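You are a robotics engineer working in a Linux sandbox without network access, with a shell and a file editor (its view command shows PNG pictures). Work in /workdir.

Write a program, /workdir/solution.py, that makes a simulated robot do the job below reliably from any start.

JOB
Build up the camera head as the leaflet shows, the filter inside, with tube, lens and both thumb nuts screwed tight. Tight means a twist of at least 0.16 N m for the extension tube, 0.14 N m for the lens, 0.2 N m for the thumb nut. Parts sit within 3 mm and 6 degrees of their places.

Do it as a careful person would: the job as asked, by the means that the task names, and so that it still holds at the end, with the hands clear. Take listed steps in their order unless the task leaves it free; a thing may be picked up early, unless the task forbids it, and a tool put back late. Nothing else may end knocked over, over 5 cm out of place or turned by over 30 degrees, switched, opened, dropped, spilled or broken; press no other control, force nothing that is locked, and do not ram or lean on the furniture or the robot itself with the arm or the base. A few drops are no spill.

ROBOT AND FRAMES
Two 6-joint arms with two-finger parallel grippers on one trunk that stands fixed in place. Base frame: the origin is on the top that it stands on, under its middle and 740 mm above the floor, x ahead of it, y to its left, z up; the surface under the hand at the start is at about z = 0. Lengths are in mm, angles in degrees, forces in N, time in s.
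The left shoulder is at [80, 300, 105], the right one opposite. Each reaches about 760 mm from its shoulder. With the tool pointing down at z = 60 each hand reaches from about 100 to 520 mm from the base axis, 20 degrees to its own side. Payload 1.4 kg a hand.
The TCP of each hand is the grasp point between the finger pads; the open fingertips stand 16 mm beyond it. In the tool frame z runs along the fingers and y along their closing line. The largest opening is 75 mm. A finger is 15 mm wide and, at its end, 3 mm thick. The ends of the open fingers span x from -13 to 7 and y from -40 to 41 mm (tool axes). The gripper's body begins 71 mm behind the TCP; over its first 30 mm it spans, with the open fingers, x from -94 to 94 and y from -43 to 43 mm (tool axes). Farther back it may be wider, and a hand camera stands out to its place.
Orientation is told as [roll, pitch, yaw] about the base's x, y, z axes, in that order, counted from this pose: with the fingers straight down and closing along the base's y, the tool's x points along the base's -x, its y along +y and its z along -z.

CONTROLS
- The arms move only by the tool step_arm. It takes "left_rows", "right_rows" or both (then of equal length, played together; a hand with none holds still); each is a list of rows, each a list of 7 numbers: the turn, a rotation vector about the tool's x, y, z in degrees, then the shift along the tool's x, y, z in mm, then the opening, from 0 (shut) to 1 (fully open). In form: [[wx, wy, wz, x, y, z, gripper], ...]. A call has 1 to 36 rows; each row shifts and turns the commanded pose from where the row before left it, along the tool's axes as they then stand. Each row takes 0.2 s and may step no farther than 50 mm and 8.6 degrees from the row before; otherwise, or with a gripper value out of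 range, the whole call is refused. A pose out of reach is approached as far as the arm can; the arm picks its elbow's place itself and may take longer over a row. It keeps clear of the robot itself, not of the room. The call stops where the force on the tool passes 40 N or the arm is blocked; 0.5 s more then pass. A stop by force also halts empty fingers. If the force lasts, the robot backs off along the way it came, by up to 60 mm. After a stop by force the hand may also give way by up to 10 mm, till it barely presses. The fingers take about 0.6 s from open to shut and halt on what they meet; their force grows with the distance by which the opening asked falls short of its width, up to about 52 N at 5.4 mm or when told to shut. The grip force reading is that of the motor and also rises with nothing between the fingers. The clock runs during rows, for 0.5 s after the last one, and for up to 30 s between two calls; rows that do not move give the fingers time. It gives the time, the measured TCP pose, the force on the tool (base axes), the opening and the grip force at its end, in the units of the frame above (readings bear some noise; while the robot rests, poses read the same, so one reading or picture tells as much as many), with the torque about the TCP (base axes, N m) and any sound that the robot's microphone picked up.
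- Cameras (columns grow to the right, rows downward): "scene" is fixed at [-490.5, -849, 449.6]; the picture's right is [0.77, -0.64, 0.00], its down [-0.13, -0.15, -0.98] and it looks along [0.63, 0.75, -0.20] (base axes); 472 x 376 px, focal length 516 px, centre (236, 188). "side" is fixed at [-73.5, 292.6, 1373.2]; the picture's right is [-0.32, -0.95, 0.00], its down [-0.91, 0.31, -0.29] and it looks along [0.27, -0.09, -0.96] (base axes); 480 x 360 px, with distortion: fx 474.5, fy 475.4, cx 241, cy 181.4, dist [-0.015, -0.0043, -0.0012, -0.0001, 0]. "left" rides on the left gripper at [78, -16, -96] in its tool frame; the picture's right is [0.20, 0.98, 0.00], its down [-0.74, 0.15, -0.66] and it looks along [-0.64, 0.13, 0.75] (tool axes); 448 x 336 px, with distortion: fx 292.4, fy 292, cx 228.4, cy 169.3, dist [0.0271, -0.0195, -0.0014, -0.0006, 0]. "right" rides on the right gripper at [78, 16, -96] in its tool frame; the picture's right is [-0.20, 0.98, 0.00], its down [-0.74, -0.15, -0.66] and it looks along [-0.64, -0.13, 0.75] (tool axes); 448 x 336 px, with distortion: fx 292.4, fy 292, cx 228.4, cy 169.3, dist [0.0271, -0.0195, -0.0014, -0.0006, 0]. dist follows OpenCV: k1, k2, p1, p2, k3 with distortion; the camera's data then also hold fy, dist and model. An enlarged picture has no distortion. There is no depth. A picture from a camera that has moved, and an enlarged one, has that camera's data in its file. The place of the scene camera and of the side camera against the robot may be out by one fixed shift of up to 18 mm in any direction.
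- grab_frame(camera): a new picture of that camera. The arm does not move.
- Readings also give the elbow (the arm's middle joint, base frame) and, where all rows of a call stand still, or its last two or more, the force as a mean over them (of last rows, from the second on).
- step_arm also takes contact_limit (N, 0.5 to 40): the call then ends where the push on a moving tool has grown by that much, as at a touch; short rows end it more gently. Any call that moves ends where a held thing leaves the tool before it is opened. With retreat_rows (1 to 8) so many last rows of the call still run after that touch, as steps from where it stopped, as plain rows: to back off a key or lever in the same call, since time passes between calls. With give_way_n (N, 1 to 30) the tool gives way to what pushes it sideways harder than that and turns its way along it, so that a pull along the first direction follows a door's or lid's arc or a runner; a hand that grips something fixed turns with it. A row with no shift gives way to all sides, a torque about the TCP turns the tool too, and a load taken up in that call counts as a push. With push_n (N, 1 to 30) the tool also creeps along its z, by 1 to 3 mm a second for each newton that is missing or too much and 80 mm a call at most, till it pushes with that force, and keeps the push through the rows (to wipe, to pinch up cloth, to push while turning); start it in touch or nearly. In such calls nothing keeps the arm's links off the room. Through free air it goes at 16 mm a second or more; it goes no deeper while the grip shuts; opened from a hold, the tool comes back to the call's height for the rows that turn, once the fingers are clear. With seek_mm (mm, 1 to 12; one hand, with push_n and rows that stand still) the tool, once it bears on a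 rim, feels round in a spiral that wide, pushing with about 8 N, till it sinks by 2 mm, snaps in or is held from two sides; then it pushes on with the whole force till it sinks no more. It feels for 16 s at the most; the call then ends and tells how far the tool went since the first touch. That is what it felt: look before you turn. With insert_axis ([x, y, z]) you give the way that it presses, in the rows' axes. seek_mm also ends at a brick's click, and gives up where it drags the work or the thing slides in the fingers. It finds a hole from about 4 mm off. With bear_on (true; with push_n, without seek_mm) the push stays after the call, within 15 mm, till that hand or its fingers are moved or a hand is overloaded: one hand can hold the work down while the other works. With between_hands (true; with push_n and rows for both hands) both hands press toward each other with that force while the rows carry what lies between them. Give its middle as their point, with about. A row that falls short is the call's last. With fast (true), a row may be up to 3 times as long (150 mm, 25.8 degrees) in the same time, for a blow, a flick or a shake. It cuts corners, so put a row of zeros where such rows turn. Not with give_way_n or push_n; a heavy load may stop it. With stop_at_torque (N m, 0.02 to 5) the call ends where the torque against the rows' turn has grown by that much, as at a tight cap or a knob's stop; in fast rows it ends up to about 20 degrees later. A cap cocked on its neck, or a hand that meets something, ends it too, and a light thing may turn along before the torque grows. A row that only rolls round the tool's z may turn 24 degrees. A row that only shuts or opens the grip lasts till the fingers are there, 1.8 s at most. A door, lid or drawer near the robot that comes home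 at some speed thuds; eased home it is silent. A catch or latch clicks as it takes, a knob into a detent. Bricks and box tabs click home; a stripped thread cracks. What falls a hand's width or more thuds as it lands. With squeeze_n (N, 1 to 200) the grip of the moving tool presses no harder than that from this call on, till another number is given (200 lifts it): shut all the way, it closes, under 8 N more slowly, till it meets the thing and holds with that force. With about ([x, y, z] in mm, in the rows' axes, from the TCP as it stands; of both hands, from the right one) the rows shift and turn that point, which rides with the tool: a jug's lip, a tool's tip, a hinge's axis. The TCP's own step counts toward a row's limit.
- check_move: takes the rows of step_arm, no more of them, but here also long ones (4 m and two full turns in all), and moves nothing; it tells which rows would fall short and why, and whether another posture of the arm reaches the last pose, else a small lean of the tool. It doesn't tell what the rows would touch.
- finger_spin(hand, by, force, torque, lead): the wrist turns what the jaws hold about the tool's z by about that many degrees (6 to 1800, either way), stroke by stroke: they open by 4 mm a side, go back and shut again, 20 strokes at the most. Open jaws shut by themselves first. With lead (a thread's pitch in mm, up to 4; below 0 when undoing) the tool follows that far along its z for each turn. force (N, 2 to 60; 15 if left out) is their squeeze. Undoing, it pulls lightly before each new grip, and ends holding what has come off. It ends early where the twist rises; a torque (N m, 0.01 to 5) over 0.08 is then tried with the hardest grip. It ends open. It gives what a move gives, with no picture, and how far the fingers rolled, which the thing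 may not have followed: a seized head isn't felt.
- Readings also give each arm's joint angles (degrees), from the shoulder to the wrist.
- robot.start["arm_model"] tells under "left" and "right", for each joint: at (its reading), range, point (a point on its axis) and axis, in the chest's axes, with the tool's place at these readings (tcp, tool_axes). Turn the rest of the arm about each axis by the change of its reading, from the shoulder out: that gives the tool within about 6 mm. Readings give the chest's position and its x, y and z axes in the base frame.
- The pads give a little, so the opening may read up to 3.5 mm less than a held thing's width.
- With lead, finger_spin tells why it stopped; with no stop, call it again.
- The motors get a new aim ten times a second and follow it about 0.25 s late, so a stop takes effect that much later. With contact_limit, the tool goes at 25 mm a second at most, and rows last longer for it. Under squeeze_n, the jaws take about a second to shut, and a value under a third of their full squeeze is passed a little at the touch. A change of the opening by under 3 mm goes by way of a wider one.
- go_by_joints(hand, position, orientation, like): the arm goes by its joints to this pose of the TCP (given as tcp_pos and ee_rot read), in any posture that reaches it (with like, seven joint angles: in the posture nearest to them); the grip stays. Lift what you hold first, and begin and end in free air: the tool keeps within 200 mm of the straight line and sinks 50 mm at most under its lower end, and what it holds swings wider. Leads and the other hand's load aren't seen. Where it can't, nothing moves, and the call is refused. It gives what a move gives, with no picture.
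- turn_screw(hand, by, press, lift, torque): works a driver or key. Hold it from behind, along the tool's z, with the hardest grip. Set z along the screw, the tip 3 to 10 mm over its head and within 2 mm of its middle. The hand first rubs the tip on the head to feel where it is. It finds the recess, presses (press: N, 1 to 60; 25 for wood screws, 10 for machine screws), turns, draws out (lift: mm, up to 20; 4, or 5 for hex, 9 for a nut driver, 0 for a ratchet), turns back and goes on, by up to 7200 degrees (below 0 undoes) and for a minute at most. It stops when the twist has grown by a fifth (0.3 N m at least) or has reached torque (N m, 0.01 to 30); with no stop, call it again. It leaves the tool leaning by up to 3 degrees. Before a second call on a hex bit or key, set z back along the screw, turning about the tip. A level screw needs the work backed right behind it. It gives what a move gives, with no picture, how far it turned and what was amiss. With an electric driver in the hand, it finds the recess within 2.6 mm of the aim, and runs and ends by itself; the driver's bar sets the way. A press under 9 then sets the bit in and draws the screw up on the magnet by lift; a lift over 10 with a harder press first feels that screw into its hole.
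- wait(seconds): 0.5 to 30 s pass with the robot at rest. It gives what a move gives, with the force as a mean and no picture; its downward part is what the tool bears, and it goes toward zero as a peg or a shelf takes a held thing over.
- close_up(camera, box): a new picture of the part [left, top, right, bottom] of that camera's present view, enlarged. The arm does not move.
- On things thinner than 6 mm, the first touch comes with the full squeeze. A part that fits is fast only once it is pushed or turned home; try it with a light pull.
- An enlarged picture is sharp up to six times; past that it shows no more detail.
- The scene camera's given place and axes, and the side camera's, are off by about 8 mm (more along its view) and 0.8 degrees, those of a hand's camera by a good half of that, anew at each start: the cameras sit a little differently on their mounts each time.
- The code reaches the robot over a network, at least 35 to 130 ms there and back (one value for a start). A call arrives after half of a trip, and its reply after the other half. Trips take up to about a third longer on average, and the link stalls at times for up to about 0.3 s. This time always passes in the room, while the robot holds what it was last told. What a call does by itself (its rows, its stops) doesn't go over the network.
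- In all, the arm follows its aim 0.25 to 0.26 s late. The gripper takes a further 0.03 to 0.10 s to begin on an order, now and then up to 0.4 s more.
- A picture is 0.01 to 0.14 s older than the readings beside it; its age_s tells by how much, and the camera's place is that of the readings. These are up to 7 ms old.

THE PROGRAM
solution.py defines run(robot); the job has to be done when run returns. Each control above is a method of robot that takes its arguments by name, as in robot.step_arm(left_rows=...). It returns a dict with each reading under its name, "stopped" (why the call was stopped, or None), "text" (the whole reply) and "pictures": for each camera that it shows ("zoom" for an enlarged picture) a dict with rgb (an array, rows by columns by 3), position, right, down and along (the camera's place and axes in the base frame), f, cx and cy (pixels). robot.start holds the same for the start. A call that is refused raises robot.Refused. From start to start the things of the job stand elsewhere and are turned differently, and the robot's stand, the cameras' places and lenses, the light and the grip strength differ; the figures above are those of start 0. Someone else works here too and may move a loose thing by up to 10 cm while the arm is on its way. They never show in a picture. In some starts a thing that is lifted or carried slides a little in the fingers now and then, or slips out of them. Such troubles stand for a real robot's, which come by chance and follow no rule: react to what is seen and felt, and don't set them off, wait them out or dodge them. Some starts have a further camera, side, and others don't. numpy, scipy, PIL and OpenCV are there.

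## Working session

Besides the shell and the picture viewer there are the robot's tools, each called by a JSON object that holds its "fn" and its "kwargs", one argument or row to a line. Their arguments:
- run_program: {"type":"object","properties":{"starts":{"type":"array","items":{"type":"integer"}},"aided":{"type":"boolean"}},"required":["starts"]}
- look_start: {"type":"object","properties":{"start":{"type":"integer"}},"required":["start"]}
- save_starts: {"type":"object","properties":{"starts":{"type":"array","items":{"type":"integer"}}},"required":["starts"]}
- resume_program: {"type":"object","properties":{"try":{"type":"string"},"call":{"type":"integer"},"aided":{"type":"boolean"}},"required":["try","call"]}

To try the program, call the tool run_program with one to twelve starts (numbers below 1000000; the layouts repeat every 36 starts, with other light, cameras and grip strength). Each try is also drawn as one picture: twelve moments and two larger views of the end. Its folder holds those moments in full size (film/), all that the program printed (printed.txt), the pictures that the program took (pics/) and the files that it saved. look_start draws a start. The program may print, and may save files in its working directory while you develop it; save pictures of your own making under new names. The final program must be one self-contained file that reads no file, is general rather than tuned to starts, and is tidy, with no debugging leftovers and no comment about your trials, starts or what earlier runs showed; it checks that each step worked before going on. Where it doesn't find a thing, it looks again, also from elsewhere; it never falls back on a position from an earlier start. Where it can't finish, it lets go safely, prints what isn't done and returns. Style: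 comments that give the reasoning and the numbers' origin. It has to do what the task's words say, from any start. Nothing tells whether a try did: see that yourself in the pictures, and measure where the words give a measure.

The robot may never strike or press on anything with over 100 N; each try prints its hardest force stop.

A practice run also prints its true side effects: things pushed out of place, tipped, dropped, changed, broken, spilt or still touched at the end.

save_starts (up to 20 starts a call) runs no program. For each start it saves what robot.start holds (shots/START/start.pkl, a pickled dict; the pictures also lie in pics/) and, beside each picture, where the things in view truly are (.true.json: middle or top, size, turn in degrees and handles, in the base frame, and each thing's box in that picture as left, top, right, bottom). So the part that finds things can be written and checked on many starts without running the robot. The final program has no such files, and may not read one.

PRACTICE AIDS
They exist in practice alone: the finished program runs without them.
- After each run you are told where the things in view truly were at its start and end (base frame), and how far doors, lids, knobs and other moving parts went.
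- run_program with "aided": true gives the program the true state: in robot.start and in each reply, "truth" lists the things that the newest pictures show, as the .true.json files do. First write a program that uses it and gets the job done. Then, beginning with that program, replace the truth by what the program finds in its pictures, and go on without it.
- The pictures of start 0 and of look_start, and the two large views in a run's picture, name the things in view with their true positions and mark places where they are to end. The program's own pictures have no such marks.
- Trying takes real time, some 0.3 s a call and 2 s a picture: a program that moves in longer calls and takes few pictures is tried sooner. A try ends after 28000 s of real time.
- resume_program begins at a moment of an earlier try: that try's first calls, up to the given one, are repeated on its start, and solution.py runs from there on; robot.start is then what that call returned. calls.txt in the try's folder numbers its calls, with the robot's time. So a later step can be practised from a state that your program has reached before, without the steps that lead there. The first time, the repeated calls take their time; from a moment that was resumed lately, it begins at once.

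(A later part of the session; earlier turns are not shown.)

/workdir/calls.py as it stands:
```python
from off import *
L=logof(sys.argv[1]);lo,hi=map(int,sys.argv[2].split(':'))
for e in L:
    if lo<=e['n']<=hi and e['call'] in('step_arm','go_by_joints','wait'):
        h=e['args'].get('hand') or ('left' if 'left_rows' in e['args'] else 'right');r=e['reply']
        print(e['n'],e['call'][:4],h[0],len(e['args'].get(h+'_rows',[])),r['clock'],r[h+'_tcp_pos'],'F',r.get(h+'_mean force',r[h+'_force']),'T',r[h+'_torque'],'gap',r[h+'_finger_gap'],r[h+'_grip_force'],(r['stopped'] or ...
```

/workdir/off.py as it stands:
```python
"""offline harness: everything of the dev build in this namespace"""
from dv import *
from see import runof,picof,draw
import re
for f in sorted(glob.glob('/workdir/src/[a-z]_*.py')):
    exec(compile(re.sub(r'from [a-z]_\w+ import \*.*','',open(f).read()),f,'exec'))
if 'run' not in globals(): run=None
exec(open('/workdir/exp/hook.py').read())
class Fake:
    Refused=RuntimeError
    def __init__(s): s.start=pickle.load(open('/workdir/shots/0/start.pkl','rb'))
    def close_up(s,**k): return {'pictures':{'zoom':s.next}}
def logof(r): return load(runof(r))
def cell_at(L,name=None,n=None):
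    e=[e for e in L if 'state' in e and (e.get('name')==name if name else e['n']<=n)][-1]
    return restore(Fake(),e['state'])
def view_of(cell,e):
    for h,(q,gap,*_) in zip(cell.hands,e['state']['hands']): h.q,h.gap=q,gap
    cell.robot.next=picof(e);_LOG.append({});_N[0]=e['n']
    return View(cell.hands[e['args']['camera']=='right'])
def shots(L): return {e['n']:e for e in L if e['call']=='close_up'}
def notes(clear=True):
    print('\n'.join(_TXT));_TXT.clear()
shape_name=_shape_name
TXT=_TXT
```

```bash
cd /workdir && cat src/c_shapes.py; cat src/f_see.py
```

```text
from b_edges import *  #DEV
from functools import lru_cache


# ----------------------------------------------------------------------------
# Shapes. All sizes were measured in enlarged pictures of the hand cameras.
# ----------------------------------------------------------------------------
def rectangle(x0, y0, x1, y1, *heights):
    corners = [(x0, y0), (x1, y0), (x1, y1), (x0, y1)]
    return [[(*corners[i - 1], z), (*corners[i], z)] for z in heights for i in range(4)]


def centred(*rows):
    return [(0, 0, *row) for row in rows]


def at_studs(*rows):
    return [(side * STUD_X, 0, *row) for side in (-1, 1) for row in rows]


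STUD_X, STUD_TOP, PLATE_TOP, MOUNT_TOP = 56.0, 131.2, 51.0, 61.7
BASE = Shape(rounds=at_studs((0, 2.95, PLATE_TOP, 130.2))
             + centred((12.7, 17.7, PLATE_TOP, 60.8), (13.7, 17.7, 60.8, MOUNT_TOP), (0, 41.9, 0, 5)),
             blocks=[(-67.8, -21.75, 46.8, 67.8, 21.75, PLATE_TOP), (-22, -17, 5, 22, 17, 46.8)],
             circles=at_studs((1.9, STUD_TOP), (2.95, 118.6))
             + centred((17.7, MOUNT_TOP), (12.7, 60.8), (17.7, PLATE_TOP), (41.9, 5)),
             sides=at_studs((2.95, 53, 128.9)), lines=rectangle(-67.8, -21.75, 67.8, 21.75, PLATE_TOP, 46.8))
FILTER = Shape(rounds=centred((10.2, 12.2, 4.5, 9), (0, 12.2, 0.4, 4.5)),
               circles=centred((12.25, 8.95), (10.15, 9.05), (12.27, 0.55)), sides=centred((12.25, 1, 8.4)))
TUBE = Shape(rounds=centred((13.7, 22.1, 16, 17), (12.7, 22.1, 6, 16), (18, 22.1, 0, 6)),
             circles=centred((22.15, 17), (12.7, 16), (12.75, 5.8), (22.28, 0), (18.2, 0)), sides=centred((22.45, 0.5, 16.5)))
LENS = Shape(rounds=centred((0, 12.4, 0, 4.7), (0, 15.8, 4.7, 31.5), (12.4, 15.8, 31.5, 35.4), (15.5, 16.1, 35.4, 37.4)),
             circles=centred((16.1, 37.4), (12.4, 35.4), (12.4, 31.5), (16.25, 19.9), (16.25, 18.25), (15.8, 4.7), (12.4, 0)),
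             sides=centred((16.65, 8.8, 16.7), (16.65, 21.5, 30.1), (16.45, 32.2, 36.9)))
SPACER = Shape(rounds=centred((3.4, 7.45, 0.5, 55.3), (4.4, 7.45, 0, 55.8)),
               circles=centred((7.46, 55.8), (7.46, 0), (3.4, 55.3), (3.4, 0.5)), sides=centred((7.46, 0.5, 55.3)))
NUT = Shape(rounds=centred((3.55, 12.55, 4.7, 14.65), (3.55, 6.9, 0, 4.7)),
            circles=centred((12.55, 14.65), (3.55, 14.65), (12.65, 4.7), (6.9, 0), (3.55, 0)),
            sides=centred((12.85, 5.2, 14.2), (6.9, 0.5, 4.7)))
LIGHT = Shape(rounds=centred((17, 28.8, 0, 15.6)),
              blocks=[(26, -10.9, 0, 67, 10.9, 9.8), (-67, -10.9, 0, -26, 10.9, 9.8)],
              circles=centred((27.45, 16.6), (18.4, 16.6), (28.85, 0)) + at_studs((3.45, 9.8)), sides=centred((28.85, 1, 14)),
              lines=[line for s in (-1, 1) for z in (0, 9.8) for line in rectangle(27 * s, -10.9, 67 * s, 10.9, z)[1:]])
# The board's two pegs are given for either way round, as its outline does not tell which.
BOARD = Shape(rounds=[(s * x, -30 * s, 0, 3.5, 6, 22) for x in (0, 50) for s in (-1, 1)],
              blocks=[(-85, -60, 0, 85, 60, 6)], lines=rectangle(-85, -60, 85, 60, 6))
REST = Shape(blocks=[(-48, -22, 0, -36, 22, 12), (36, -22, 0, 48, 22, 12), (-36, -6, 0, 36, 6, 6)],
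             lines=rectangle(-48, -22, -36, 22, 0, 12) + rectangle(36, -22, 48, 22, 0, 12) + rectangle(-38, -6, 38, 6, 4))
LEAFLET = Shape(hulls=[[(x, y, z) for x in (-210, 210) for y, z in ((-97, 0), (97, 0), (50, 265), (42, 265))]],
                lines=[[(-210, -97, 0), (210, -97, 0)]] + [[(x, -97, 0), (x, 42, 265)] for x in (-210, 210)])
# The robot's pole and the feet of its arms, with the berth that the robot itself keeps from them.
POLE = Shape(rounds=centred((0, 60, 0, 70)),
             hulls=[[(x + back, y, z) for x in (-45, 45) for y in (-45, 45) for back, z in ((-10, 0), (-220, 700))]])
ARM_FOOT = Shape(rounds=centred((0, 80, 0, 160)), blocks=[(-45, -105, 0, 45, 105, 42)])
ARM_LINK = Shape(rounds=centred((0, 50, -40, 300)))

# Cuts through a finger: z, front x, back x, thickness, and how far the inner
# face stands back from the jaw's gap at the front and at the back.
FINGER_CUTS = np.array([(15.8, 6.1, -5.7, 2.9, -0.1, -0.1), (-9.9, 6.4, -28.0, 7.1, 0.45, 0.6),
                        (-26.1, 7.75, -42.4, 12.1, 1.2, 1.7), (-50.0, 8.0, -84.0, 22.0, 2.4, 2.4),
                        (-71.0, 9.0, -96.0, 28.0, 2.4, 2.4)])
FINGER_END = 16.0
WIDEST = 75.0


@lru_cache(maxsize=None)
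def gripper_shape(gap):
    """The gripper as cameras see it, in the tool's frame."""
    hulls, lines = [], []
    for side in (-1, 1):
        cuts = [[(x, side * (gap / 2 + y), z) for x, y in ((front, a), (front, thick), (back, b), (back, 0.6 * thick))]
                for z, front, back, thick, a, b in FINGER_CUTS]
        hulls += [a + b for a, b in zip(cuts, cuts[1:])]
        lines += [(cuts[k][i], cuts[k + 1][i]) for k in range(3) for i in range(3) if (k, i) != (2, 2)]
        lines += [(cuts[0][0], cuts[0][1]), (cuts[0][0], cuts[0][2])]
    return Shape(hulls=hulls, lines=lines, rounds=[(-44, 0, 0, 38, -245, -90)],
                 blocks=[(-94, -43, -92, 14, 43, -62)])


@lru_cache(maxsize=None)
def gripper_balls(hand, gap):
    """The gripper as balls (x, y, z, radius) in the tool's frame, for keeping clear of things."""
    balls = []
    for z in np.r_[FINGER_END, 12:-72:-5]:
        front, back, thick = (np.interp(-z, -FINGER_CUTS[:, 0], FINGER_CUTS[:, i]) for i in (1, 2, 3))
        r = thick / 2
        cut = [(x, r, r) for x in np.linspace(front - r, back + r, int((front - back) / max(4, r)) + 1)]
        cut += [(x, y, 1) for x in (front - 1, back + 1) for y in (1, thick - 1) if thick > 5]   # its corners
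        balls += [(x, side * (gap / 2 + y), min(z, FINGER_END - r), r) for x, y, r in cut for side in (-1, 1)]
    balls += [(x, y, -72, 10) for x in (-59, -44, -29) for y in range(-33, 34, 11)]     # the racks
    balls += [(x, y, -81, 10) for x in range(-84, 7, 15) for y in range(-33, 34, 11)]   # the rail
    balls += [(-44, 0, z, 40) for z in (-115, -145, -175, -205)]                        # the motors
    camera = np.array([82, 17 * MIRROR[hand], -100])
    balls += [(*camera, 22)] + [(*(camera + s * ((-15, 0, -125) - camera)), 9) for s in np.linspace(0.2, 0.9, 7)]
    return np.array(balls)
from e_hand import *  #DEV
from dataclasses import dataclass


# ----------------------------------------------------------------------------
# Looking with the hand cameras.
# ----------------------------------------------------------------------------
@dataclass(frozen=True, eq=False)
class Kind:
    name: str
    shape: Shape
    hues: tuple          # range of its colour's hue in degrees; None for black
    width: float         # between the jaws
    grip_height: float   # of the pads on it


# The pads sit so high that the fingertips clear whatever the part is put into or onto.
RED_FILTER = Kind("filter", FILTER, (-30, 9), 24.5, 9.1)
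EXTENSION_TUBE = Kind("extension tube", TUBE, (30, 66), 44, 12)
CAMERA_LENS = Kind("lens", LENS, None, 32.5, 24)
ORANGE_SPACER = Kind("spacer", SPACER, (7, 30), 15, 42)
RING_LIGHT = Kind("ring light", LIGHT, None, 57.5, 9)
THUMB_NUT = Kind("thumb nut", NUT, None, 25, 11)

# A hand camera's whole picture, from the robot's description. This only aims an enlarged one, which brings its own data.
FULL_SIZE, FULL_FOCAL, FULL_CENTRE = np.array([448, 336]), 292.0, np.array([228.0, 169.0])
MAP_STEP = 4.0   # the map is a grid on the bench, fine enough for the 15 mm of a spacer
MAP = np.stack(np.meshgrid(np.arange(-160, 840, MAP_STEP), np.arange(-760, 780, MAP_STEP)), axis=-1)
IN_REACH = (np.min([np.linalg.norm(MAP - foot[:2], axis=-1) for foot in FOOT.values()], axis=0) < 660) & (MAP[..., 0] > -80)
# Changes to the perch, for looking at the bench from elsewhere.
OTHER_PERCHES = np.array([(0, 0, 0, 0, 0, 0), (12, 22, -18, 2, 0, -40), (-12, 8, -12, -8, 0, -150)])


def room_on_map(things, height):
    """How far each point of the map is from these things, at that height."""
    return np.min([thing.distance(np.insert(MAP, 2, height, axis=-1)) for thing in things], axis=0)


class View(Picture):
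    """A picture of a hand's camera, enlarged to some points with a border (mm) round them."""

    def __init__(self, hand, points=None, border=0.0):
        self.hand, self.q, self.belief = hand, hand.q, hand.belief
        self.gripper, self.arms = gripper_shape(hand.gap), hand.bodies()[:2] + hand.other.bodies()
        middle = half = FULL_SIZE / 2
        if points is not None:
            seen = apply(inv(self.camera), points)
            pixels = np.clip(seen[:, :2] / np.maximum(seen[:, 2:], 20) * FULL_FOCAL + FULL_CENTRE, 0, FULL_SIZE)
            extent = np.ptp(pixels, axis=0) + 2 * border * FULL_FOCAL / max(seen[:, 2].mean(), 20)
            half = half * np.clip((extent / FULL_SIZE).max(), 1 / 6, 1)
            middle = np.clip((pixels.min(0) + pixels.max(0)) / 2, half, FULL_SIZE - half)
        box = np.r_[middle - half, middle + half].round().astype(int).tolist()
        super().__init__(hand.cell.call("close_up", camera=hand.name, box=box)["pictures"]["zoom"])

    @property
    def camera(self):
        return self.belief.camera(self.hand.name, self.q)

    def screens(self, ignore):
        """All that can stand in the way of a view, but for the things to ignore."""
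        own = Thing(self.gripper, self.belief.tool(self.hand.name, self.q))
        return [own] + self.arms + [thing for thing in self.hand.cell.things if thing not in ignore]

    def hider(self, thing):
        camera = self.camera
        screens = [(other.shape, inv(other.pose) @ camera) for other in self.screens([thing])]
        return lambda points: np.any([shape.hides(apply(T, points), T[:3, 3], 0.6) for shape, T in screens], axis=0)

    def silhouette(self, things, grow=0):
        mask, to_camera = np.zeros(self.rgb.shape[:2], np.uint8), inv(self.camera)
        for thing in things:
            for piece in thing.shape.pieces:
                points = apply(to_camera @ thing.pose, piece)
                if points[:, 2].min() < 20:   # partly behind the camera: keep what is in front
                    points = np.linspace(points[:, None], points, 12).reshape(-1, 3)
                    points = points[points[:, 2] > 20]
                if len(points):
                    cv2.fillConvexPoly(mask, cv2.convexHull(self.project(points).round().astype(np.int32)), 1)
        return cv2.dilate(mask, np.ones((2 * grow + 1,) * 2, np.uint8)) > 0

    def blind(self, ignore=()):
        """Where the known things, but for those to ignore, cover the picture."""
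        return self.silhouette(self.screens(ignore), 3)

    def measure(self, thing, doubt, poses=None, tries=3, level=False, slide=0):
        """Fits a thing that lies within doubt (mm) of its pose, or of one of those given.

        With level, it keeps its height and tilt. Across the view it may be farther off by slide (mm).
        """
        to_camera, guesses, prior = inv(self.camera), [], None
        for pose in to_camera @ np.array([thing.pose] if poses is None else poses):
            middle = apply(pose, thing.shape.middle)
            distance = np.linalg.norm(middle)
            step = 5 * distance / (thing.shape.reach * self.f)   # share of the distance that makes 5 pixels of size
            n = 0 if level else min(int(doubt / distance / step + 0.5), 3)
            guesses += [shifted(pose, middle * step * k) for k in range(-n, n + 1)]
        if level:
            axes = np.kron(np.eye(2), to_camera[:3, :3])
            prior = to_camera @ thing.pose, axes @ np.diag(np.array([0.1, 0.1, 100, 100, 100, 0.5]) ** -2) @ axes.T
        reach = min((doubt + slide) * self.f / distance, 170)
        return search(thing.shape, self, guesses, reach, self.hider(thing), prior, tries)

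    @cached_property
    def blueness(self):
        return (self.smooth[..., 2] - self.smooth[..., 0]) / (self.smooth.sum(axis=2) + 30)

    @cached_property
    def bench(self):
        """Where the blue bench top shows."""
        blue = self.blueness > max(0.5 * np.percentile(self.blueness, 90), 0.05)
        return cv2.morphologyEx(blue.astype(np.uint8), cv2.MORPH_OPEN, np.ones((7, 7), np.uint8)) > 0   # not blue print

    def coloured(self, kind):
        """Where the picture has the colour of that kind of part."""
        hue, saturation, value = np.moveaxis(cv2.cvtColor(self.smooth / 255, cv2.COLOR_RGB2HSV), -1, 0)
        if kind.hues is None:
            return value < 0.55 * np.percentile(value[self.bench] if self.bench.any() else value, 70)
        return (wrap(hue) > kind.hues[0]) & (wrap(hue) < kind.hues[1]) & (saturation > 0.36) & (value > 0.08)

    def on_map(self, mask, height, blind):
        """A mask laid on the level plane at that height: 1 in it, -1 outside, 0 where blind or out of view."""
        points = apply(inv(self.camera), np.insert(MAP, 2, height, axis=-1).reshape(-1, 3))
        pixels = self.project(points).clip(-99, 999).reshape(MAP.shape).astype(np.float32)
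        return cv2.remap(np.where(blind, 0, 2 * mask - 1).astype(np.float32), pixels, None, cv2.INTER_LINEAR)


def peaks(score, count, apart):
    """The highest places of a map, at least apart (mm) from each other, as (score, row, column)."""
    score, found = score.astype(np.float32), []
    for _ in range(count):
        _, best, _, at = cv2.minMaxLoc(score)
        found.append((best, *at[::-1]))
        cv2.circle(score, at, int(apart / MAP_STEP), -9, -1)
    return found


def likely_poses(covered, shape, height, yaws, count, area=IN_REACH):
    """Level poses at which the shape's cut at that height covers the bench and leaves it bare all round."""
    n = int((shape.reach + 14) / MAP_STEP)
    grid = np.insert(np.stack(np.meshgrid(*[np.arange(-n, n + 1) * MAP_STEP] * 2), axis=-1), 2, height, axis=-1)
    scores = []
    for yaw in yaws:
        distance = shape.distance(grid @ about(2, yaw))
        inside, border = distance < 0, (distance > 2) & (distance < 14)
        scores.append(cv2.filter2D(covered, -1, inside / inside.sum() - border / border.sum(), borderType=cv2.BORDER_CONSTANT))
    scores = np.array(scores)
    return [(score, frame(about(2, yaws[scores[:, row, column].argmax()]), (*MAP[row, column], 0)))
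            for score, row, column in peaks(np.where(area, scores.max(axis=0), -9), count, 30)]


def hidden_share(things, points, eyes):
    """For one eye or each of many, the share of the points that lie behind any of the things."""
    pairs = np.array(np.broadcast_arrays(points, eyes[..., None, :]))
    hidden = [thing.shape.hides(*apply(inv(thing.pose), pairs.reshape(2, -1, 3))) for thing in things]
    return np.any(hidden, axis=0).reshape(pairs.shape[1:-1]).mean(axis=-1)


def find_view(hand, points, cost, distances, ignore=(), room=25):
    """The posture of least cost from which the hand's camera sees the points, or None.

    cost(q, way) is given the postures and the directions from the points to the camera.
    """
    mount, target = hand.belief.pose((hand.name, "mount")), np.mean(points, axis=0)
< truncated lines 259-266 >
...q[usable], -(R @ sight)[usable], distance[usable]
    screens = [thing for thing in hand.cell.things + hand.other.bodies() if thing not in ignore]
    hidden = hidden_share(screens, points, target + distance[:, None] * way)
    order = np.argsort(cost(q, way) + 8 * hidden + 0.002 * distance + 0.003 * abs(q - hand.q).sum(axis=1))
    q = q[order[hidden[order] < 0.7]]
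    for first in range(0, len(q), 30):
        free = hand.clearance(q[first:first + 30], WIDEST) > room
        if free.any():
            return q[first + free.argmax()]
    return None


def elevation(way):
    return np.degrees(np.arcsin(way[..., 2]))


def sight_fingers(hand):
    """Learns how the camera sits on the hand from the open fingers."""
    def predict():
        return inv(hand.belief.pose((hand.name, "mount")))

    for offset in OTHER_PERCHES:
        hand.travel(PERCH + offset)
        view = View(hand)
        expected, slopes = hand.belief.slopes(predict)
        prior = expected, inv(4 * slopes @ hand.belief.covariance @ slopes.T)
        fit = search(view.gripper, view, [shifted(expected, z * UP) for z in range(-12, 13, 4)], 45, prior=prior)
        if fit.score > 0.55 and hand.belief.learn(predict, fit):
            return
    raise Missing(f"the {hand.name} fingers do not show in their camera")


def is_base(fit):
    """The base matches some four fifths of its edges; print and clutter match up to about half."""
    return fit.score > 0.66 and fit.count > 60


def spot_base(view):
    """The best fit of the camera base anywhere in a view, however it is turned."""
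    to_camera = inv(view.camera)
    places = np.insert(MAP[::25, ::25][IN_REACH[::25, ::25]], 2, 0, axis=-1)   # 100 mm apart
    places = places[view.contains(view.project(apply(to_camera, places + PLATE_TOP * UP)), 20)]
    found = matches(BASE, view, [to_camera @ frame(about(2, yaw), place) for place in places for yaw in range(0, 180, 5)], 70)
    return view.measure(Thing(BASE, frame()), 30, [view.camera @ pose for pose in found[:10]] or None, tries=8)


def sight_base(hand, doubt=4.0):
    """Learns where the hand is from the camera base, as far as it is in view."""
    base = hand.cell.base
    view = View(hand, apply(base.pose, BASE.corners), doubt + 2)
    poses = [base.pose @ frame(about(2, 3 * k)) for k in range(-int(doubt / 15), int(doubt / 15) + 1)]
    fit = view.measure(base, doubt, poses)
    learnt = is_base(fit) and hand.belief.learn(lambda: inv(view.camera) @ hand.belief.pose("base"), fit)
    hand.cell.refresh()
    return learnt


class Survey:
    """Finds the things on the bench."""

    def __init__(self, cell):
        self.cell, self.views = cell, []
        self.close_looks = []   # the places that were looked at closely, each with the way to the camera

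    def sweep(self, offset):
        """New pictures of the whole bench, from a posture near the perch. Shut fingers hide least."""
        self.views = []
        self.cell.park()
        for hand in self.cell.hands:
            hand.opening = 2
            for swing in (-35, 0, 35, 70):
                hand.travel(np.r_[swing, PERCH[1:]] + offset)
                self.views.append(View(hand))
            hand.opening = WIDEST
            hand.park()

    def things_of(self, *shapes):
        return [thing for thing in self.cell.things if thing.shape in shapes]

    def find_base(self):
        cell = self.cell
        for offset in OTHER_PERCHES:
            self.sweep(offset)
            fit, view = max(((spot_base(view), view) for view in self.views), key=lambda item: item[0].merit)
            if is_base(fit):
                seen = view.camera @ fit.pose
                upright = frame(about(2, heading(seen[:3, 0])), apply(seen, BASE.middle) * (1, 1, 0))
                cell.belief.restart("base", upright, [0.01, 0.01, 10, 40, 40, 0.01])
                cell.base = Thing(BASE, cell.belief.pose("base"))
                cell.things.append(cell.base)
                return
        raise Missing("the camera base is nowhere to be seen")

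    def calibrate(self, hand, count=7):
        """Looks at the base with the wrist in postures that differ as much as they can."""
        done, points = [hand.q], apply(self.cell.base.pose, [(x, 0, 70) for x in (-60, -30, 0, 30, 60)])

        def cost(q, way):
            unlike = np.linalg.norm((q[:, None] - done) * (1.2, 1.5, 1.2, 1, 1, 0.4), axis=-1).min(axis=1)
            return -0.03 * unlike + 0.05 * np.maximum(40 - elevation(way), 0)

        good = 0
        while good < count and len(done) <= 2 * count:
            q = find_view(hand, points, cost, (220, 300, 400, 500), [self.cell.base], room=30)
            if q is None:
                break
            hand.travel(q)
            done.append(q)
            good += sight_base(hand, 45 / (1 + good))
        hand.park()
        if good < 3:
            raise Trouble(f"the {hand.name} camera gets too few clear views of the base")

    def find_outlined(self, shape, height, yaws, kind=None, area=IN_REACH):
        """Finds a large thing by the patch of bench that it covers, and checks it by its edges."""
        known = self.things_of(BOARD, REST) if kind else []
        maps = np.array([view.on_map(~view.bench, height, view.silhouette(view.screens(known), 2)) for view in self.views])
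        covered = maps.sum(axis=0) / (abs(maps).sum(axis=0) + 0.3)
        best, best_merit = None, 0 if kind else 4   # a part gets a closer look afterwards
        for _, pose in likely_poses(covered, shape, height, yaws, 4, area):
            thing, fits = Thing(shape, pose, kind), []
            counts = [len(outline(shape, inv(v.camera) @ pose, v, v.hider(thing))[0]) for v in self.views]
            for view in [self.views[i] for i in np.argsort(counts)[::-1][:3] if counts[i] > 20]:
                fits.append(view.measure(thing, 14, level=kind is None, slide=height))
                if fits[-1].score > 0.6 and fits[-1] is max(fits, key=lambda fit: fit.merit):
                    thing.pose = view.camera @ fits[-1].pose
            merit = sum(fit.merit - 0.05 * fit.count for fit in fits)
            if merit > best_merit:
                best, best_merit = thing, merit
        return best

    def map_bench(self):
        """Finds what else stands on the bench. The tall leaflet, which faces the robot from behind the base, matters most."""
        by_the_base = np.linalg.norm(MAP - self.cell.base.middle[:2], axis=-1) < 380
        for number, offset in enumerate(OTHER_PERCHES):
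            if number:
                self.sweep(offset)
            leaflet = self.find_outlined(LEAFLET, 4, range(-160, -20, 3), area=by_the_base)
            if leaflet:
                self.cell.things.append(leaflet)
                break
        for shape in (BOARD, REST):
            thing = self.find_outlined(shape, 5, range(0, 180, 5))
            if thing:
                self.cell.things.append(thing)
        self.cell.unmapped.clear()

    def likely_places(self, kind):
        """Where the pictures show a patch like that kind of part: on the bench, then on the base's plate."""
        if kind is RING_LIGHT:
            rough = self.find_outlined(LIGHT, 9, range(0, 180, 5), RING_LIGHT)
            return [np.r_[rough.middle[:2], LIGHT.middle[2]]] if rough else []
        bare = np.array([view.on_map(view.bench, 0, False) for view in self.views]).max(axis=0) > 0.5
        bench = cv2.morphologyEx(bare.astype(np.uint8), cv2.MORPH_CLOSE, np.ones((61, 61), np.uint8)) * IN_REACH
        plate = (room_on_map([self.cell.base], PLATE_TOP - 2) < 0) & (room_on_map([self.cell.base], PLATE_TOP + 9) > 7)
        size, places = max(kind.width / 3, 6) / MAP_STEP, []
        for area, floor, under, count in ((bench, 0, BOARD, 4), (plate, PLATE_TOP, BASE, 1)):
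            height, ignore = floor + kind.shape.middle[2], self.things_of(under)
            maps = np.array([view.on_map(view.coloured(kind), height, view.blind(ignore)) for view in self.views])
            share = maps.clip(0, 1).sum(axis=0) / (abs(maps).sum(axis=0) + 0.5)
            score = area * (cv2.GaussianBlur(share, (0, 0), size) - 1.3 * cv2.GaussianBlur(share, (0, 0), 10))
            places += [np.r_[MAP[row, column], height] for value, row, column in peaks(score, count, 32) if value > 0.05]
        return places

    def hidden_places(self):
        """Patches of bench that would hold a small part and that no picture shows, those near the base first."""
        maps = [view.on_map(view.bench, 8, view.blind(self.things_of(BOARD, REST))) for view in self.views]
        hidden = (abs(np.array(maps)).max(axis=0) < 0.5) & (room_on_map(self.cell.things, 20) > 12) & IN_REACH
        share = cv2.GaussianBlur(hidden.astype(np.float32), (0, 0), 8 / MAP_STEP)
        score = np.where(share > 0.4, share - np.linalg.norm(MAP - self.cell.base.middle[:2], axis=-1) / 300, -9)
        return [np.r_[MAP[row, column], 8] for value, row, column in peaks(score, 6, 70) if value > -9]

    def approach(self, place, part=None):
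        """Brings a hand's camera to where it sees a place closely, from another side than before, and gives that hand."""
        def cost(_, way):
            before = sum(way @ other > 0.85 for seen, other in self.close_looks if np.linalg.norm(seen - place) < 30)
            return abs(elevation(way) - 52) / 15 + before

        points = place + np.array(list(product((-12, 12), (-12, 12), (-3, 8))))
        for hand in sorted(self.cell.hands, key=lambda hand: np.linalg.norm(place - FOOT[hand.name])):
            hand.other.park()
            q = find_view(hand, points, cost, (220, 280, 350), [part, *self.things_of(BOARD, REST)])
            if q is not None:
                hand.opening = WIDEST
                hand.travel(q)
                if self.cell.base.distance(place) < 40:   # here a part's place against the base counts most
                    sight_base(hand)
                self.close_looks.append((place, unit(hand.belief.camera(hand.name, q)[:3, 3] - place)))
                return hand
        return None

    def look_about(self):
        """Takes ever more pictures, and yields whenever there are new ones; with the number of the sweep."""
        for number, offset in enumerate(OTHER_PERCHES):
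            if number or not self.views:
                self.sweep(offset)
            yield number
            for place in self.hidden_places():
                hand = self.approach(place)
                note('BEHIND', place, hand and hand.name)  #DEV
                if hand:
                    self.views.append(View(hand))
                    yield number

    def find(self, kind):
        """One more loose part of that kind. Each place that the pictures suggest is looked at closely, once a sweep."""
        checked = [[] for _ in OTHER_PERCHES]
        for number in self.look_about():
            for place in self.likely_places(kind):
                if all(np.linalg.norm(place - other) > 20 for other in checked[number]):
                    checked[number].append(place)
                    hand = self.approach(place)
                    note('CHECK', kind.name, place, hand and hand.name)  #DEV
                    part = hand and recognise(hand, kind, place)
                    if part:
                        self.cell.things.append(part)
                        return part
        return None

    def confirm(self, part):
        """Whether a part is still about where it was last seen."""
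        hand = self.approach(part.middle, part)
        return hand is not None and sight_part(hand, part, 12)


def resting(kind, R, place, floor=0.0):
    """The pose of a part that is turned by R, has its middle over a place and touches that floor."""
    return frame(R, np.r_[(place - R @ kind.shape.middle)[:2], floor - (kind.shape.corners @ R[2]).min()])


def resting_poses(kind, place):
    """The ways a part can lie at a place, in groups: upright, leaning, upside down, on its side."""
    if kind is RING_LIGHT:
        groups = [[about(2, a) @ about(1, tilt) for a in range(0, 180, 5) for tilt in tilts] for tilts in ([0], [-10, 10], [180])]
    else:
        groups = [[about(2, a) @ about(0, tilt) for a in range(0, 360, step)]
                  for tilt, step in ((0, 360), (16, 45), (180, 360), (90, 12))]
    return [[resting(kind, R, place, place[2] - kind.shape.middle[2] + 2) for R in group] for group in groups]


def convincing(view, kind, fit):
    """Whether a fit has that kind's edges and colour."""
    thing = Thing(kind.shape, view.camera @ fit.pose, kind)
    patch = view.silhouette([thing]) & ~view.silhouette(view.screens(view.hand.cell.things))
    colour = ~view.bench if kind is RING_LIGHT else view.coloured(kind)
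    return fit.score > 0.5 and fit.count > 30 and patch.any() and colour[patch].mean() > 0.35


def recognise(hand, kind, place, spread=30):
    """The part of that kind that the hand's camera shows near a place, however it lies."""
    cell, view = hand.cell, View(hand, [place], spread + kind.shape.reach)

    def best_of(kind):
        found = [(0, None)]
        for poses in resting_poses(kind, place):
            fit = view.measure(Thing(kind.shape, frame(p=place)), 3, poses, slide=spread + 15)
            thing = Thing(kind.shape, view.camera @ fit.pose, kind)
            corners = apply(thing.pose, kind.shape.corners)
            under = [other.shape.corners[:, 2].max() for other in cell.things
                     if other.shape in (BASE, BOARD, REST, LIGHT) and other.distance(corners).min() < 6]
            borne = -9 < corners[:, 2].min() < max(under, default=0) + 8
            taken = any(other.kind and other.distance(thing.middle) < 3 for other in cell.things)
            if borne and not taken and fit.score > 0.6 and convincing(view, kind, fit):
                # The fit that explains most edges wins; upside down, being rare, has to win clearly.
                found.append((fit.merit * (0.7 if thing.pose[2, 2] < -0.7 else 1), thing))
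        return max(found, key=lambda item: item[0])

    merit, thing = best_of(kind)
    # The lens's glass is as large and nearly as dark as a nut, so the two have to compete.
    if merit < 10 or kind is THUMB_NUT and best_of(CAMERA_LENS)[0] > merit or not sight_part(hand, thing, 6):
        return None
    # A spacer's ends are alike. The one that points up, or else to the arm, is the easier to have on top.
    if kind is ORANGE_SPACER and thing.pose[:3, 2] @ (2 * UP + unit(FOOT[hand.name] - thing.middle)) < 0:
        thing.pose = thing.pose @ turned_about(frame(), about(0, 180), kind.shape.middle)
    return thing


def sight_part(hand, thing, doubt):
    """Measures a loose part anew; False if it is not within doubt (mm) of where it was."""
    view = View(hand, apply(thing.pose, thing.shape.corners), doubt + 2)
    fit = view.measure(thing, doubt)
    if not convincing(view, thing.kind, fit):
        return False
    thing.pose = view.camera @ fit.pose
    return True
```

```bash
cd /workdir && cat nt; head -3 runs/034_start40279/notes.txt; python3 - <<'E'
import re
for l in open('runs/034_start40279/notes.txt'):
    m=re.match(r'\[(\d+)',l)
    if m and 536<=int(m[1])<=700: print(l.rstrip()[:150])
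E
```

```text
#!/bin/bash
# nt run pattern count : notes from the first match on, shortened
grep -m1 -A${3:-60} -E "$2" /workdir/runs/$1/notes.txt | sed -E 's/^\[([0-9]+) [0-9]+s\] */\1 /; s/fit [0-9]+ (l|r)[a-z]+ /\1 /; s/ +/ /g; s/\[ /[/g; s/ \]/]/g; s/\| learn True chi/c/; s/\| learn False chi/REFUSED c/; s/np.float64//g' | cut -c1-${4:-170}
[0 0s] begin | learn True chi 4 | learn True chi 5
[34 55s]    fit 16 left BASE 0.26 115 at [579.  813.6 104.7] tilt 10.10 moved [579.  813.6 104.7]
[34 55s]    fit 18 left BASE 0.44 125 at [582.3 531.4  89.3] tilt 17.08 moved [582.3 531.4  89.3]
[536 1282s] CHECKPOINT done 6
[538 1288s] plans [('left', np.float64(2.84)), ('right', np.float64(2.7))]
[538 1288s] PLAN thumb nut left True lean 15.00 [ 81.  25.  95.  40.  85. -15.] [ 30.  -2. 101.  61.  85. -14.]
[540 1300s]    fit 540 left NUT 0.80 155 at [134.9 -88.7  -0.2] tilt 0.23 moved [-2.3 -0.6 -0.8]
[542 1302s]    fit 542 left NUT 0.77 266 at [134.4 -88.8  -0.1] tilt 0.25 moved [-0.5 -0.   0.1]
[542 1302s]       settle [ 0.89  0.98 -1.93] 0.21
[544 1304s]    fit 544 left NUT 0.74 296 at [135.1 -88.1  -0. ] tilt 0.13 moved [0.7 0.6 0.1]
[544 1304s]       settle [ 0.49  1.28 -1.73] 0.16
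[545 1306s]       settle [ 0.02  0.42 -0.93] 0.47
[546 1307s]       settle [0.28 0.09 0.13] 0.55
[549 1315s] STOPPED stopped in row 18 (left hand): the held thing left the tool; the commanded pose is now the measured one
[549 1315s] SOUND heard: thud
[550 1316s] TROUBLE the left arm stopped in row 18 (left hand): the held thing left the tool; the commanded pose is now the measured one
[556 1331s]    fit 556 left NUT 0.15 184 at [261.7  31.6 185.1] tilt 4.75 moved [ 3.3  0.4 18.4]
[579 1370s] CHECK thumb nut [432.   -24.     7.33] right
[580 1370s]    fit 580 right NUT 0.84 104 at [436.1 -23.8  -6. ] tilt 0.28 moved [  4.1   0.2 -13.3]
[580 1370s]    fit 580 right NUT 0.63 107 at [435.3 -24.2   3.2] tilt 37.08 moved [ 3.3 -0.2 -4.1]
[580 1370s]    fit 580 right NUT 0.80 149 at [436.  -23.7  13.3] tilt 179.64 moved [4.  0.3 6. ]
[580 1370s]    fit 580 right NUT 0.55 105 at [441.1 -30.3   2.2] tilt 77.18 moved [ 9.1 -6.3 -5.1]
[580 1370s]    fit 580 right LENS 0.51 151 at [449.9 -12.6  64.3] tilt 28.90 moved [17.9 11.4 57. ]
[580 1370s]    fit 580 right LENS 0.53 141 at [444.4 -17.8  71.2] tilt 43.29 moved [12.4  6.2 63.9]
[580 1370s]    fit 580 right LENS 0.48 195 at [445.8  -7.1  88.4] tilt 154.14 moved [13.8 16.9 81.1]
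[580 1370s]    fit 580 right LENS 0.21 268 at [435.6  -3.9  15.8] tilt 91.68 moved [ 3.6 20.1  8.5]
[581 1370s]    fit 581 right NUT 0.78 221 at [436.  -23.7  -5.9] tilt 0.26 moved [-0.1  0.   0.1]
[583 1377s] plans [('left', np.float64(2.81)), ('right', np.float64(2.7))]
[583 1377s] PLAN thumb nut left True lean 15.00 [ 43.  51.  55.  57.  81. -33.] [ 31.  -2. 101.  62.  93.  15.]
[585 1386s]    fit 585 left NUT 0.68 153 at [435.4 -26.7  -5.9] tilt 0.46 moved [-0.6 -2.9 -0. ]
[587 1388s]    fit 587 left NUT 0.66 271 at [435.1 -26.2  -6. ] tilt 0.23 moved [-0.4  0.6 -0.2]
[587 1388s]       settle [ 0.19  1.35 -2.6 ] 0.39
[588 1390s]       settle [ 0.41  0.51 -0.67] 0.26
[590 1391s]    fit 590 left NUT 0.64 303 at [435.6 -25.8  -5.5] tilt 0.21 moved [0.5 0.4 0.5]
[590 1391s]       settle [2.03 0.35 0.72] 0.33
[591 1393s]       settle [-1.47  1.96 -3.36] 0.64
[592 1394s]       settle [-0.62  1.31  1.47] 0.17
[593 1396s]       settle [-0.08  0.52  0.2 ] 0.18
[597 1404s]    fit 597 left BASE 0.94 67 at [312.7 114.4   0.8] tilt 0.23 moved [-0.1  1.9  0.8] | learn True chi 6
[598 1404s]    fit 598 left NUT 0.36 155 at [318.5 166.3 149.4] tilt 50.89 moved [13.7 -2.8 -1.2]
[598 1404s]    fit 598 left NUT 0.33 193 at [307.1 168.4 151.9] tilt 27.64 moved [ 2.3 -0.8  1.4]
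[598 1404s]    fit 598 left NUT 0.32 239 at [293.3 165.2 159.1] tilt 15.29 moved [-11.5  -4.    8.6]
[598 1404s]    fit 598 left NUT 0.54 192 at [303.8 168.6 152.5] tilt 0.21 moved [-1.  -0.6  2. ]
[598 1404s]    fit 598 left NUT 0.59 166 at [305.7 169.3 150.5] tilt 1.67 moved [ 0.8  0.2 -0. ]
[598 1404s]    fit 598 left NUT 0.59 165 at [305.7 169.3 150.5] tilt 1.68 moved [ 0.8  0.2 -0.1]
[598 1404s]    fit 598 left NUT 0.25 194 at [315.5 169.8 148. ] tilt 16.80 moved [10.7  0.7 -2.5]
[598 1404s]    fit 598 left NUT 0.31 251 at [298.7 168.7 161.6] tilt 35.10 moved [-6.2 -0.4 11. ]
[598 1404s]    fit 598 left NUT 0.28 249 at [301.6 172.2 158.5] tilt 42.55 moved [-3.2  3.1  8. ]
[598 1404s] held moved [-1.07  0.1   0.29 -0.77  0.27  0.24]
[599 1408s]       settle [ 0.92 -0.87 -3.37] 0.56
[600 1409s]       settle [ 0.21 -0.39  0.7 ] 0.79
[601 1410s]       settle [-1.05  0.33 -0.39] 0.54
[602 1411s]       settle [-0.86 -0.03  0.07] 0.65
[603 1412s]       settle [-0.62  0.17  0.36] 0.62
[604 1413s]       settle [-0.54  0.2   0.36] 0.60
[605 1414s]       settle [-0.49  0.19  0.36] 0.60
[606 1415s]       settle [-0.49  0.19  0.36] 0.60
[608 1416s]    fit 608 left BASE 0.98 55 at [311.8 112.6   0.5] tilt 0.25 moved [-0.9 -0.   0.5]
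[609 1416s]    fit 609 left NUT 0.58 213 at [310.3 168.4 133.3] tilt 0.60 moved [-0.1 -0.   0. ]
[609 1416s] held moved [ 0.03  0.07 -0.01  0.06 -0.02 -0.06]
[609 1416s] OFFER [-0.16 -0.33  2.08] askew [-0.56 -0.2   0.03]
[609 1416s] CHECKPOINT offered thumb nut
[610 1418s] LOWER [0.85 1.25 9.91] [0.4, -0.5, 1.0]
[611 1420s] LOWER [0.63 1.28 7.44] [-1.7, 1.0, -0.6]
[612 1421s] LOWER [0.39 1.2  3.46] [-0.4, 0.7, -0.5]
[613 1421s]    fit 613 left NUT 0.58 213 at [308.8 168.9 121.1] tilt 3.40 moved [-0. -0.  0.]
[613 1421s] held moved [ 0.03 -0.02 -0.01  0.01 -0.01 -0.03]
[613 1421s] DOWN [0.38 1.22 3.48]
[616 1424s]    fit 616 left NUT 0.74 206 at [309.4 168.6 113.5] tilt 0.29 moved [ 0.4 -0.3 -7.7]
[616 1424s] PUT [ 0.04  0.55 -4.11] 0.29
[617 1426s] CHECKPOINT set 7
[619 1433s] STROKES left 10 322.00 162.00
[621 1440s]    fit 621 left BASE 0.84 115 at [315.8 110.4  -3.9] tilt 0.79 moved [ 3.2 -2.3 -3.9] | learn True chi 23
[622 1440s]    fit 622 left NUT 0.74 232 at [308.2 169.4 113.3] tilt 0.37 moved [-1.2  0.8 -0.1]
[622 1440s] HEIGHT [ 0.87  1.79 -4.26]
[624 1443s]    fit 624 left BASE 0.85 185 at [312.1 112.5   1.1] tilt 0.12 moved [-0.6 -0.2  1.1] | learn True chi 4
[626 1456s] STROKE 159.89 0.04 24.75
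[628 1472s] STROKE 159.94 0.06 25.00
[630 1486s] STROKE 159.94 0.03 24.25
[632 1487s]    fit 632 left NUT 0.79 245 at [309.9 167.6 113.7] tilt 0.23 moved [ 1.6 -1.8  0.4]
[632 1487s] HEIGHT [-1.03  0.24 -3.89]
[634 1503s] STROKE 159.80 0.06 24.75
[636 1518s] STROKE 160.08 0.00 25.00
[638 1533s] STROKE 159.97 0.07 24.50
[640 1534s]    fit 640 left NUT 0.78 255 at [309.  168.3 113.5] tilt 0.25 moved [-0.9  0.8 -0.2]
[640 1534s] HEIGHT [-0.21  1.1  -4.11]
[642 1549s] STROKE 159.76 0.05 24.50
[644 1564s] STROKE 159.97 0.07 25.00
[646 1579s] STROKE 159.91 0.07 24.50
[648 1580s]    fit 648 left NUT 0.78 253 at [309.4 167.8 113.5] tilt 0.19 moved [ 0.4 -0.5  0. ]
[648 1580s] HEIGHT [-0.74  0.72 -4.06]
[650 1595s] STROKE 159.73 0.07 24.25
[652 1609s] STROKE 159.91 0.04 25.00
[654 1624s] STROKE 159.94 0.10 24.75
[656 1625s]    fit 656 left NUT 0.80 259 at [308.8 168.  113.6] tilt 0.24 moved [-0.6  0.2  0. ]
[656 1625s] HEIGHT [-0.53  1.28 -4.03]
[658 1639s] STROKE 160.00 -0.02 24.25
[660 1653s] STROKE 159.80 0.05 25.00
[662 1667s] STROKE 159.90 0.05 24.75
[664 1668s]    fit 664 left NUT 0.81 258 at [309.5 168.3 113.6] tilt 0.24 moved [0.7 0.3 0. ]
[664 1668s] HEIGHT [-0.23  0.61 -4.  ]
[666 1684s] STROKE 159.89 0.07 24.25
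[668 1698s] STROKE 160.12 0.05 25.00
[670 1712s] STROKE 160.05 0.07 24.75
[672 1714s]    fit 672 left NUT 0.80 255 at [309.2 168.1 113.6] tilt 0.29 moved [-0.3 -0.2  0. ]
[672 1714s] HEIGHT [-0.46  0.88 -3.97]
[674 1729s] STROKE 159.88 0.05 24.25
[676 1743s] STROKE 159.87 0.11 25.00
[678 1758s] STROKE 159.84 0.02 25.00
[680 1760s]    fit 680 left NUT 0.81 251 at [309.1 167.7 113.5] tilt 0.25 moved [-0.1 -0.4 -0.1]
[680 1760s] HEIGHT [-0.81  0.95 -4.05]
[682 1774s] STROKE 159.89 0.04 24.25
[684 1790s] STROKE 159.62 0.04 25.00
[686 1804s] STROKE 160.09 0.04 25.00
[688 1805s]    fit 688 left NUT 0.78 257 at [309.  167.9 114. ] tilt 0.28 moved [-0.1  0.2  0.4]
[688 1805s] HEIGHT [-0.64  1.07 -3.64]
[690 1819s] STROKE 160.09 0.06 24.25
[691 1822s] TROUBLE the thumb nut does not run down its thread
[697 1836s]    fit 697 left BASE 0.98 69 at [311.1 111.8   1. ] tilt 0.24 moved [-1.6 -0.8  1. ] | learn True chi 3
[698 1836s]    fit 698 left NUT 0.78 152 at [309.8 168.7 113.4] tilt 0.11 moved [ -0.3   0.1 -10.4]
[698 1836s] CHECKPOINT set 7
[700 1841s] STROKES left 10 322.00 162.00
```

```bash
cd /workdir && python3 calls.py 034_start40279 575:622 | cut -c1-150
```

```text
575 step r 9 1359.9 [69.6, -104.2, 358.0] F [3.2, -2.3, 1.6] T [-0.09, 0.05, 0.1] gap 3.8 0.2 
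577 step r 18 1364.2 [255.7, -349.5, 362.4] F [0.8, 3.7, -0.5] T [0.0, 0.07, -0.11] gap 75.0 0.1 
578 go_b r 0 1365.0 [255.5, -350.0, 362.4] F [0.9, 3.2, 0.1] T [-0.05, -0.02, -0.08] gap 75.0 0.1 
579 step r 18 1369.6 [398.0, -26.4, 96.9] F [-1.9, -2.4, 0.0] T [0.02, 0.12, 0.04] gap 75.0 0.2 
582 step r 18 1376.0 [258.4, -347.5, 353.7] F [2.7, 2.5, -2.2] T [-0.04, -0.06, -0.12] gap 75.0 0.0 
583 go_b r 0 1376.8 [255.7, -347.3, 352.5] F [2.1, 2.1, -2.3] T [-0.07, -0.01, -0.1] gap 75.0 0.0 
584 step l 32 1385.8 [435.5, -59.4, 70.6] F [-6.0, 5.7, -1.1] T [0.0, 0.01, 0.03] gap 41.0 0.0 
586 step l 7 1388.1 [432.7, -60.8, 40.3] F [-7.3, 7.2, -2.6] T [-0.11, -0.06, 0.0] gap 41.0 0.0 
588 step l 3 1389.6 [433.8, -58.7, 38.3] F [-3.2, 2.7, -0.3] T [-0.02, 0.0, -0.02] gap 41.0 0.0 
589 step l 6 1391.4 [432.6, -58.4, 24.4] F [4.6, -3.5, 3.3] T [0.13, 0.04, -0.04] gap 41.0 0.0 
591 step l 4 1393.1 [436.1, -59.9, 28.8] F [-0.9, 1.7, 0.1] T [0.04, 0.07, 0.05] gap 41.0 0.0 
592 step l 4 1394.5 [435.1, -59.5, 23.8] F [-2.6, 3.8, 0.7] T [0.0, 0.01, -0.03] gap 41.0 0.3 
593 step l 3 1395.7 [434.6, -58.8, 25.0] F [2.3, -1.7, -1.7] T [-0.08, 0.01, 0.04] gap 41.0 0.1 
594 step l 2 1397.3 [433.1, -57.2, 26.0] F [1.23, -1.24, -0.35] T [-0.05, 0.01, 0.01] gap 25.0 25.3 
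595 step l 8 1399.5 [434.5, -58.7, 68.6] F [-6.4, 5.2, -2.8] T [-0.03, -0.09, -0.02] gap 25.0 25.3 
596 step l 18 1403.7 [312.4, 147.5, 178.6] F [2.5, -2.5, 2.3] T [0.02, 0.08, -0.08] gap 25.0 25.2 
599 step l 7 1408.0 [315.6, 147.5, 165.5] F [1.8, -2.5, 2.5] T [0.06, 0.05, 0.06] gap 25.0 25.5 
600 step l 3 1409.2 [316.1, 146.3, 161.3] F [-0.2, 0.4, 0.3] T [0.07, -0.01, 0.01] gap 25.0 25.1 
601 step l 2 1410.2 [317.4, 146.0, 162.5] F [2.9, -2.6, 1.6] T [0.02, 0.02, 0.03] gap 25.0 25.3 
602 step l 2 1411.2 [317.0, 145.9, 162.0] F [0.0, -0.2, -0.9] T [-0.04, -0.03, -0.02] gap 25.0 25.8 
603 step l 2 1412.2 [316.8, 145.7, 161.7] F [1.2, -0.9, 0.9] T [0.0, -0.04, -0.04] gap 25.0 25.2 
604 step l 2 1413.2 [316.9, 146.0, 161.7] F [0.6, -0.1, -0.6] T [-0.06, -0.06, -0.01] gap 25.0 25.4 
605 step l 2 1414.2 [316.9, 146.1, 161.7] F [1.2, -1.0, 0.6] T [-0.03, -0.04, 0.04] gap 25.0 24.8 
606 step l 2 1415.2 [316.9, 146.1, 161.7] F [0.8, -0.6, 0.2] T [-0.03, -0.04, 0.01] gap 25.0 25.9 
607 step l 2 1416.2 [316.8, 146.1, 161.6] F [1.3, 0.1, 0.9] T [-0.01, -0.04, 0.0] gap 25.0 25.1 
610 step l 4 1418.1 [315.4, 146.2, 155.4] F [0.4, -0.5, 1.0] T [-0.03, -0.01, -0.03] gap 25.0 25.0 
611 step l 4 1419.5 [315.5, 145.8, 152.8] F [-1.7, 1.0, -0.6] T [0.01, 0.06, -0.01] gap 25.0 25.1 
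612 step l 4 1420.9 [316.3, 146.2, 148.6] F [-0.4, 0.7, -0.5] T [-0.01, -0.09, 0.01] gap 25.0 25.4 
614 step l 2 1422.2 [316.3, 145.7, 148.7] F [-0.1, -0.7, 0.8] T [-0.01, 0.01, -0.02] gap 25.0 25.0 
615 step l 2 1423.9 [316.1, 145.5, 148.9] F [0.42, -0.19, -0.09] T [0.0, 0.01, -0.03] gap 32.5 0.1 
617 step l 8 1426.5 [315.7, 146.6, 190.3] F [-2.2, 2.0, -2.8] T [-0.04, -0.06, -0.01] gap 32.5 0.0 
618 step l 24 1432.0 [254.4, 344.3, 358.5] F [0.4, 0.2, -0.9] T [0.07, -0.02, -0.06] gap 32.5 0.1 
619 go_b l 0 1432.8 [253.3, 344.2, 358.8] F [1.6, -1.5, 2.6] T [0.1, -0.03, -0.01] gap 32.5 0.0 
620 step l 27 1440.2 [321.8, 144.8, 195.7] F [0.6, 0.9, 1.0] T [-0.08, 0.04, 0.07] gap 32.5 0.0 
```

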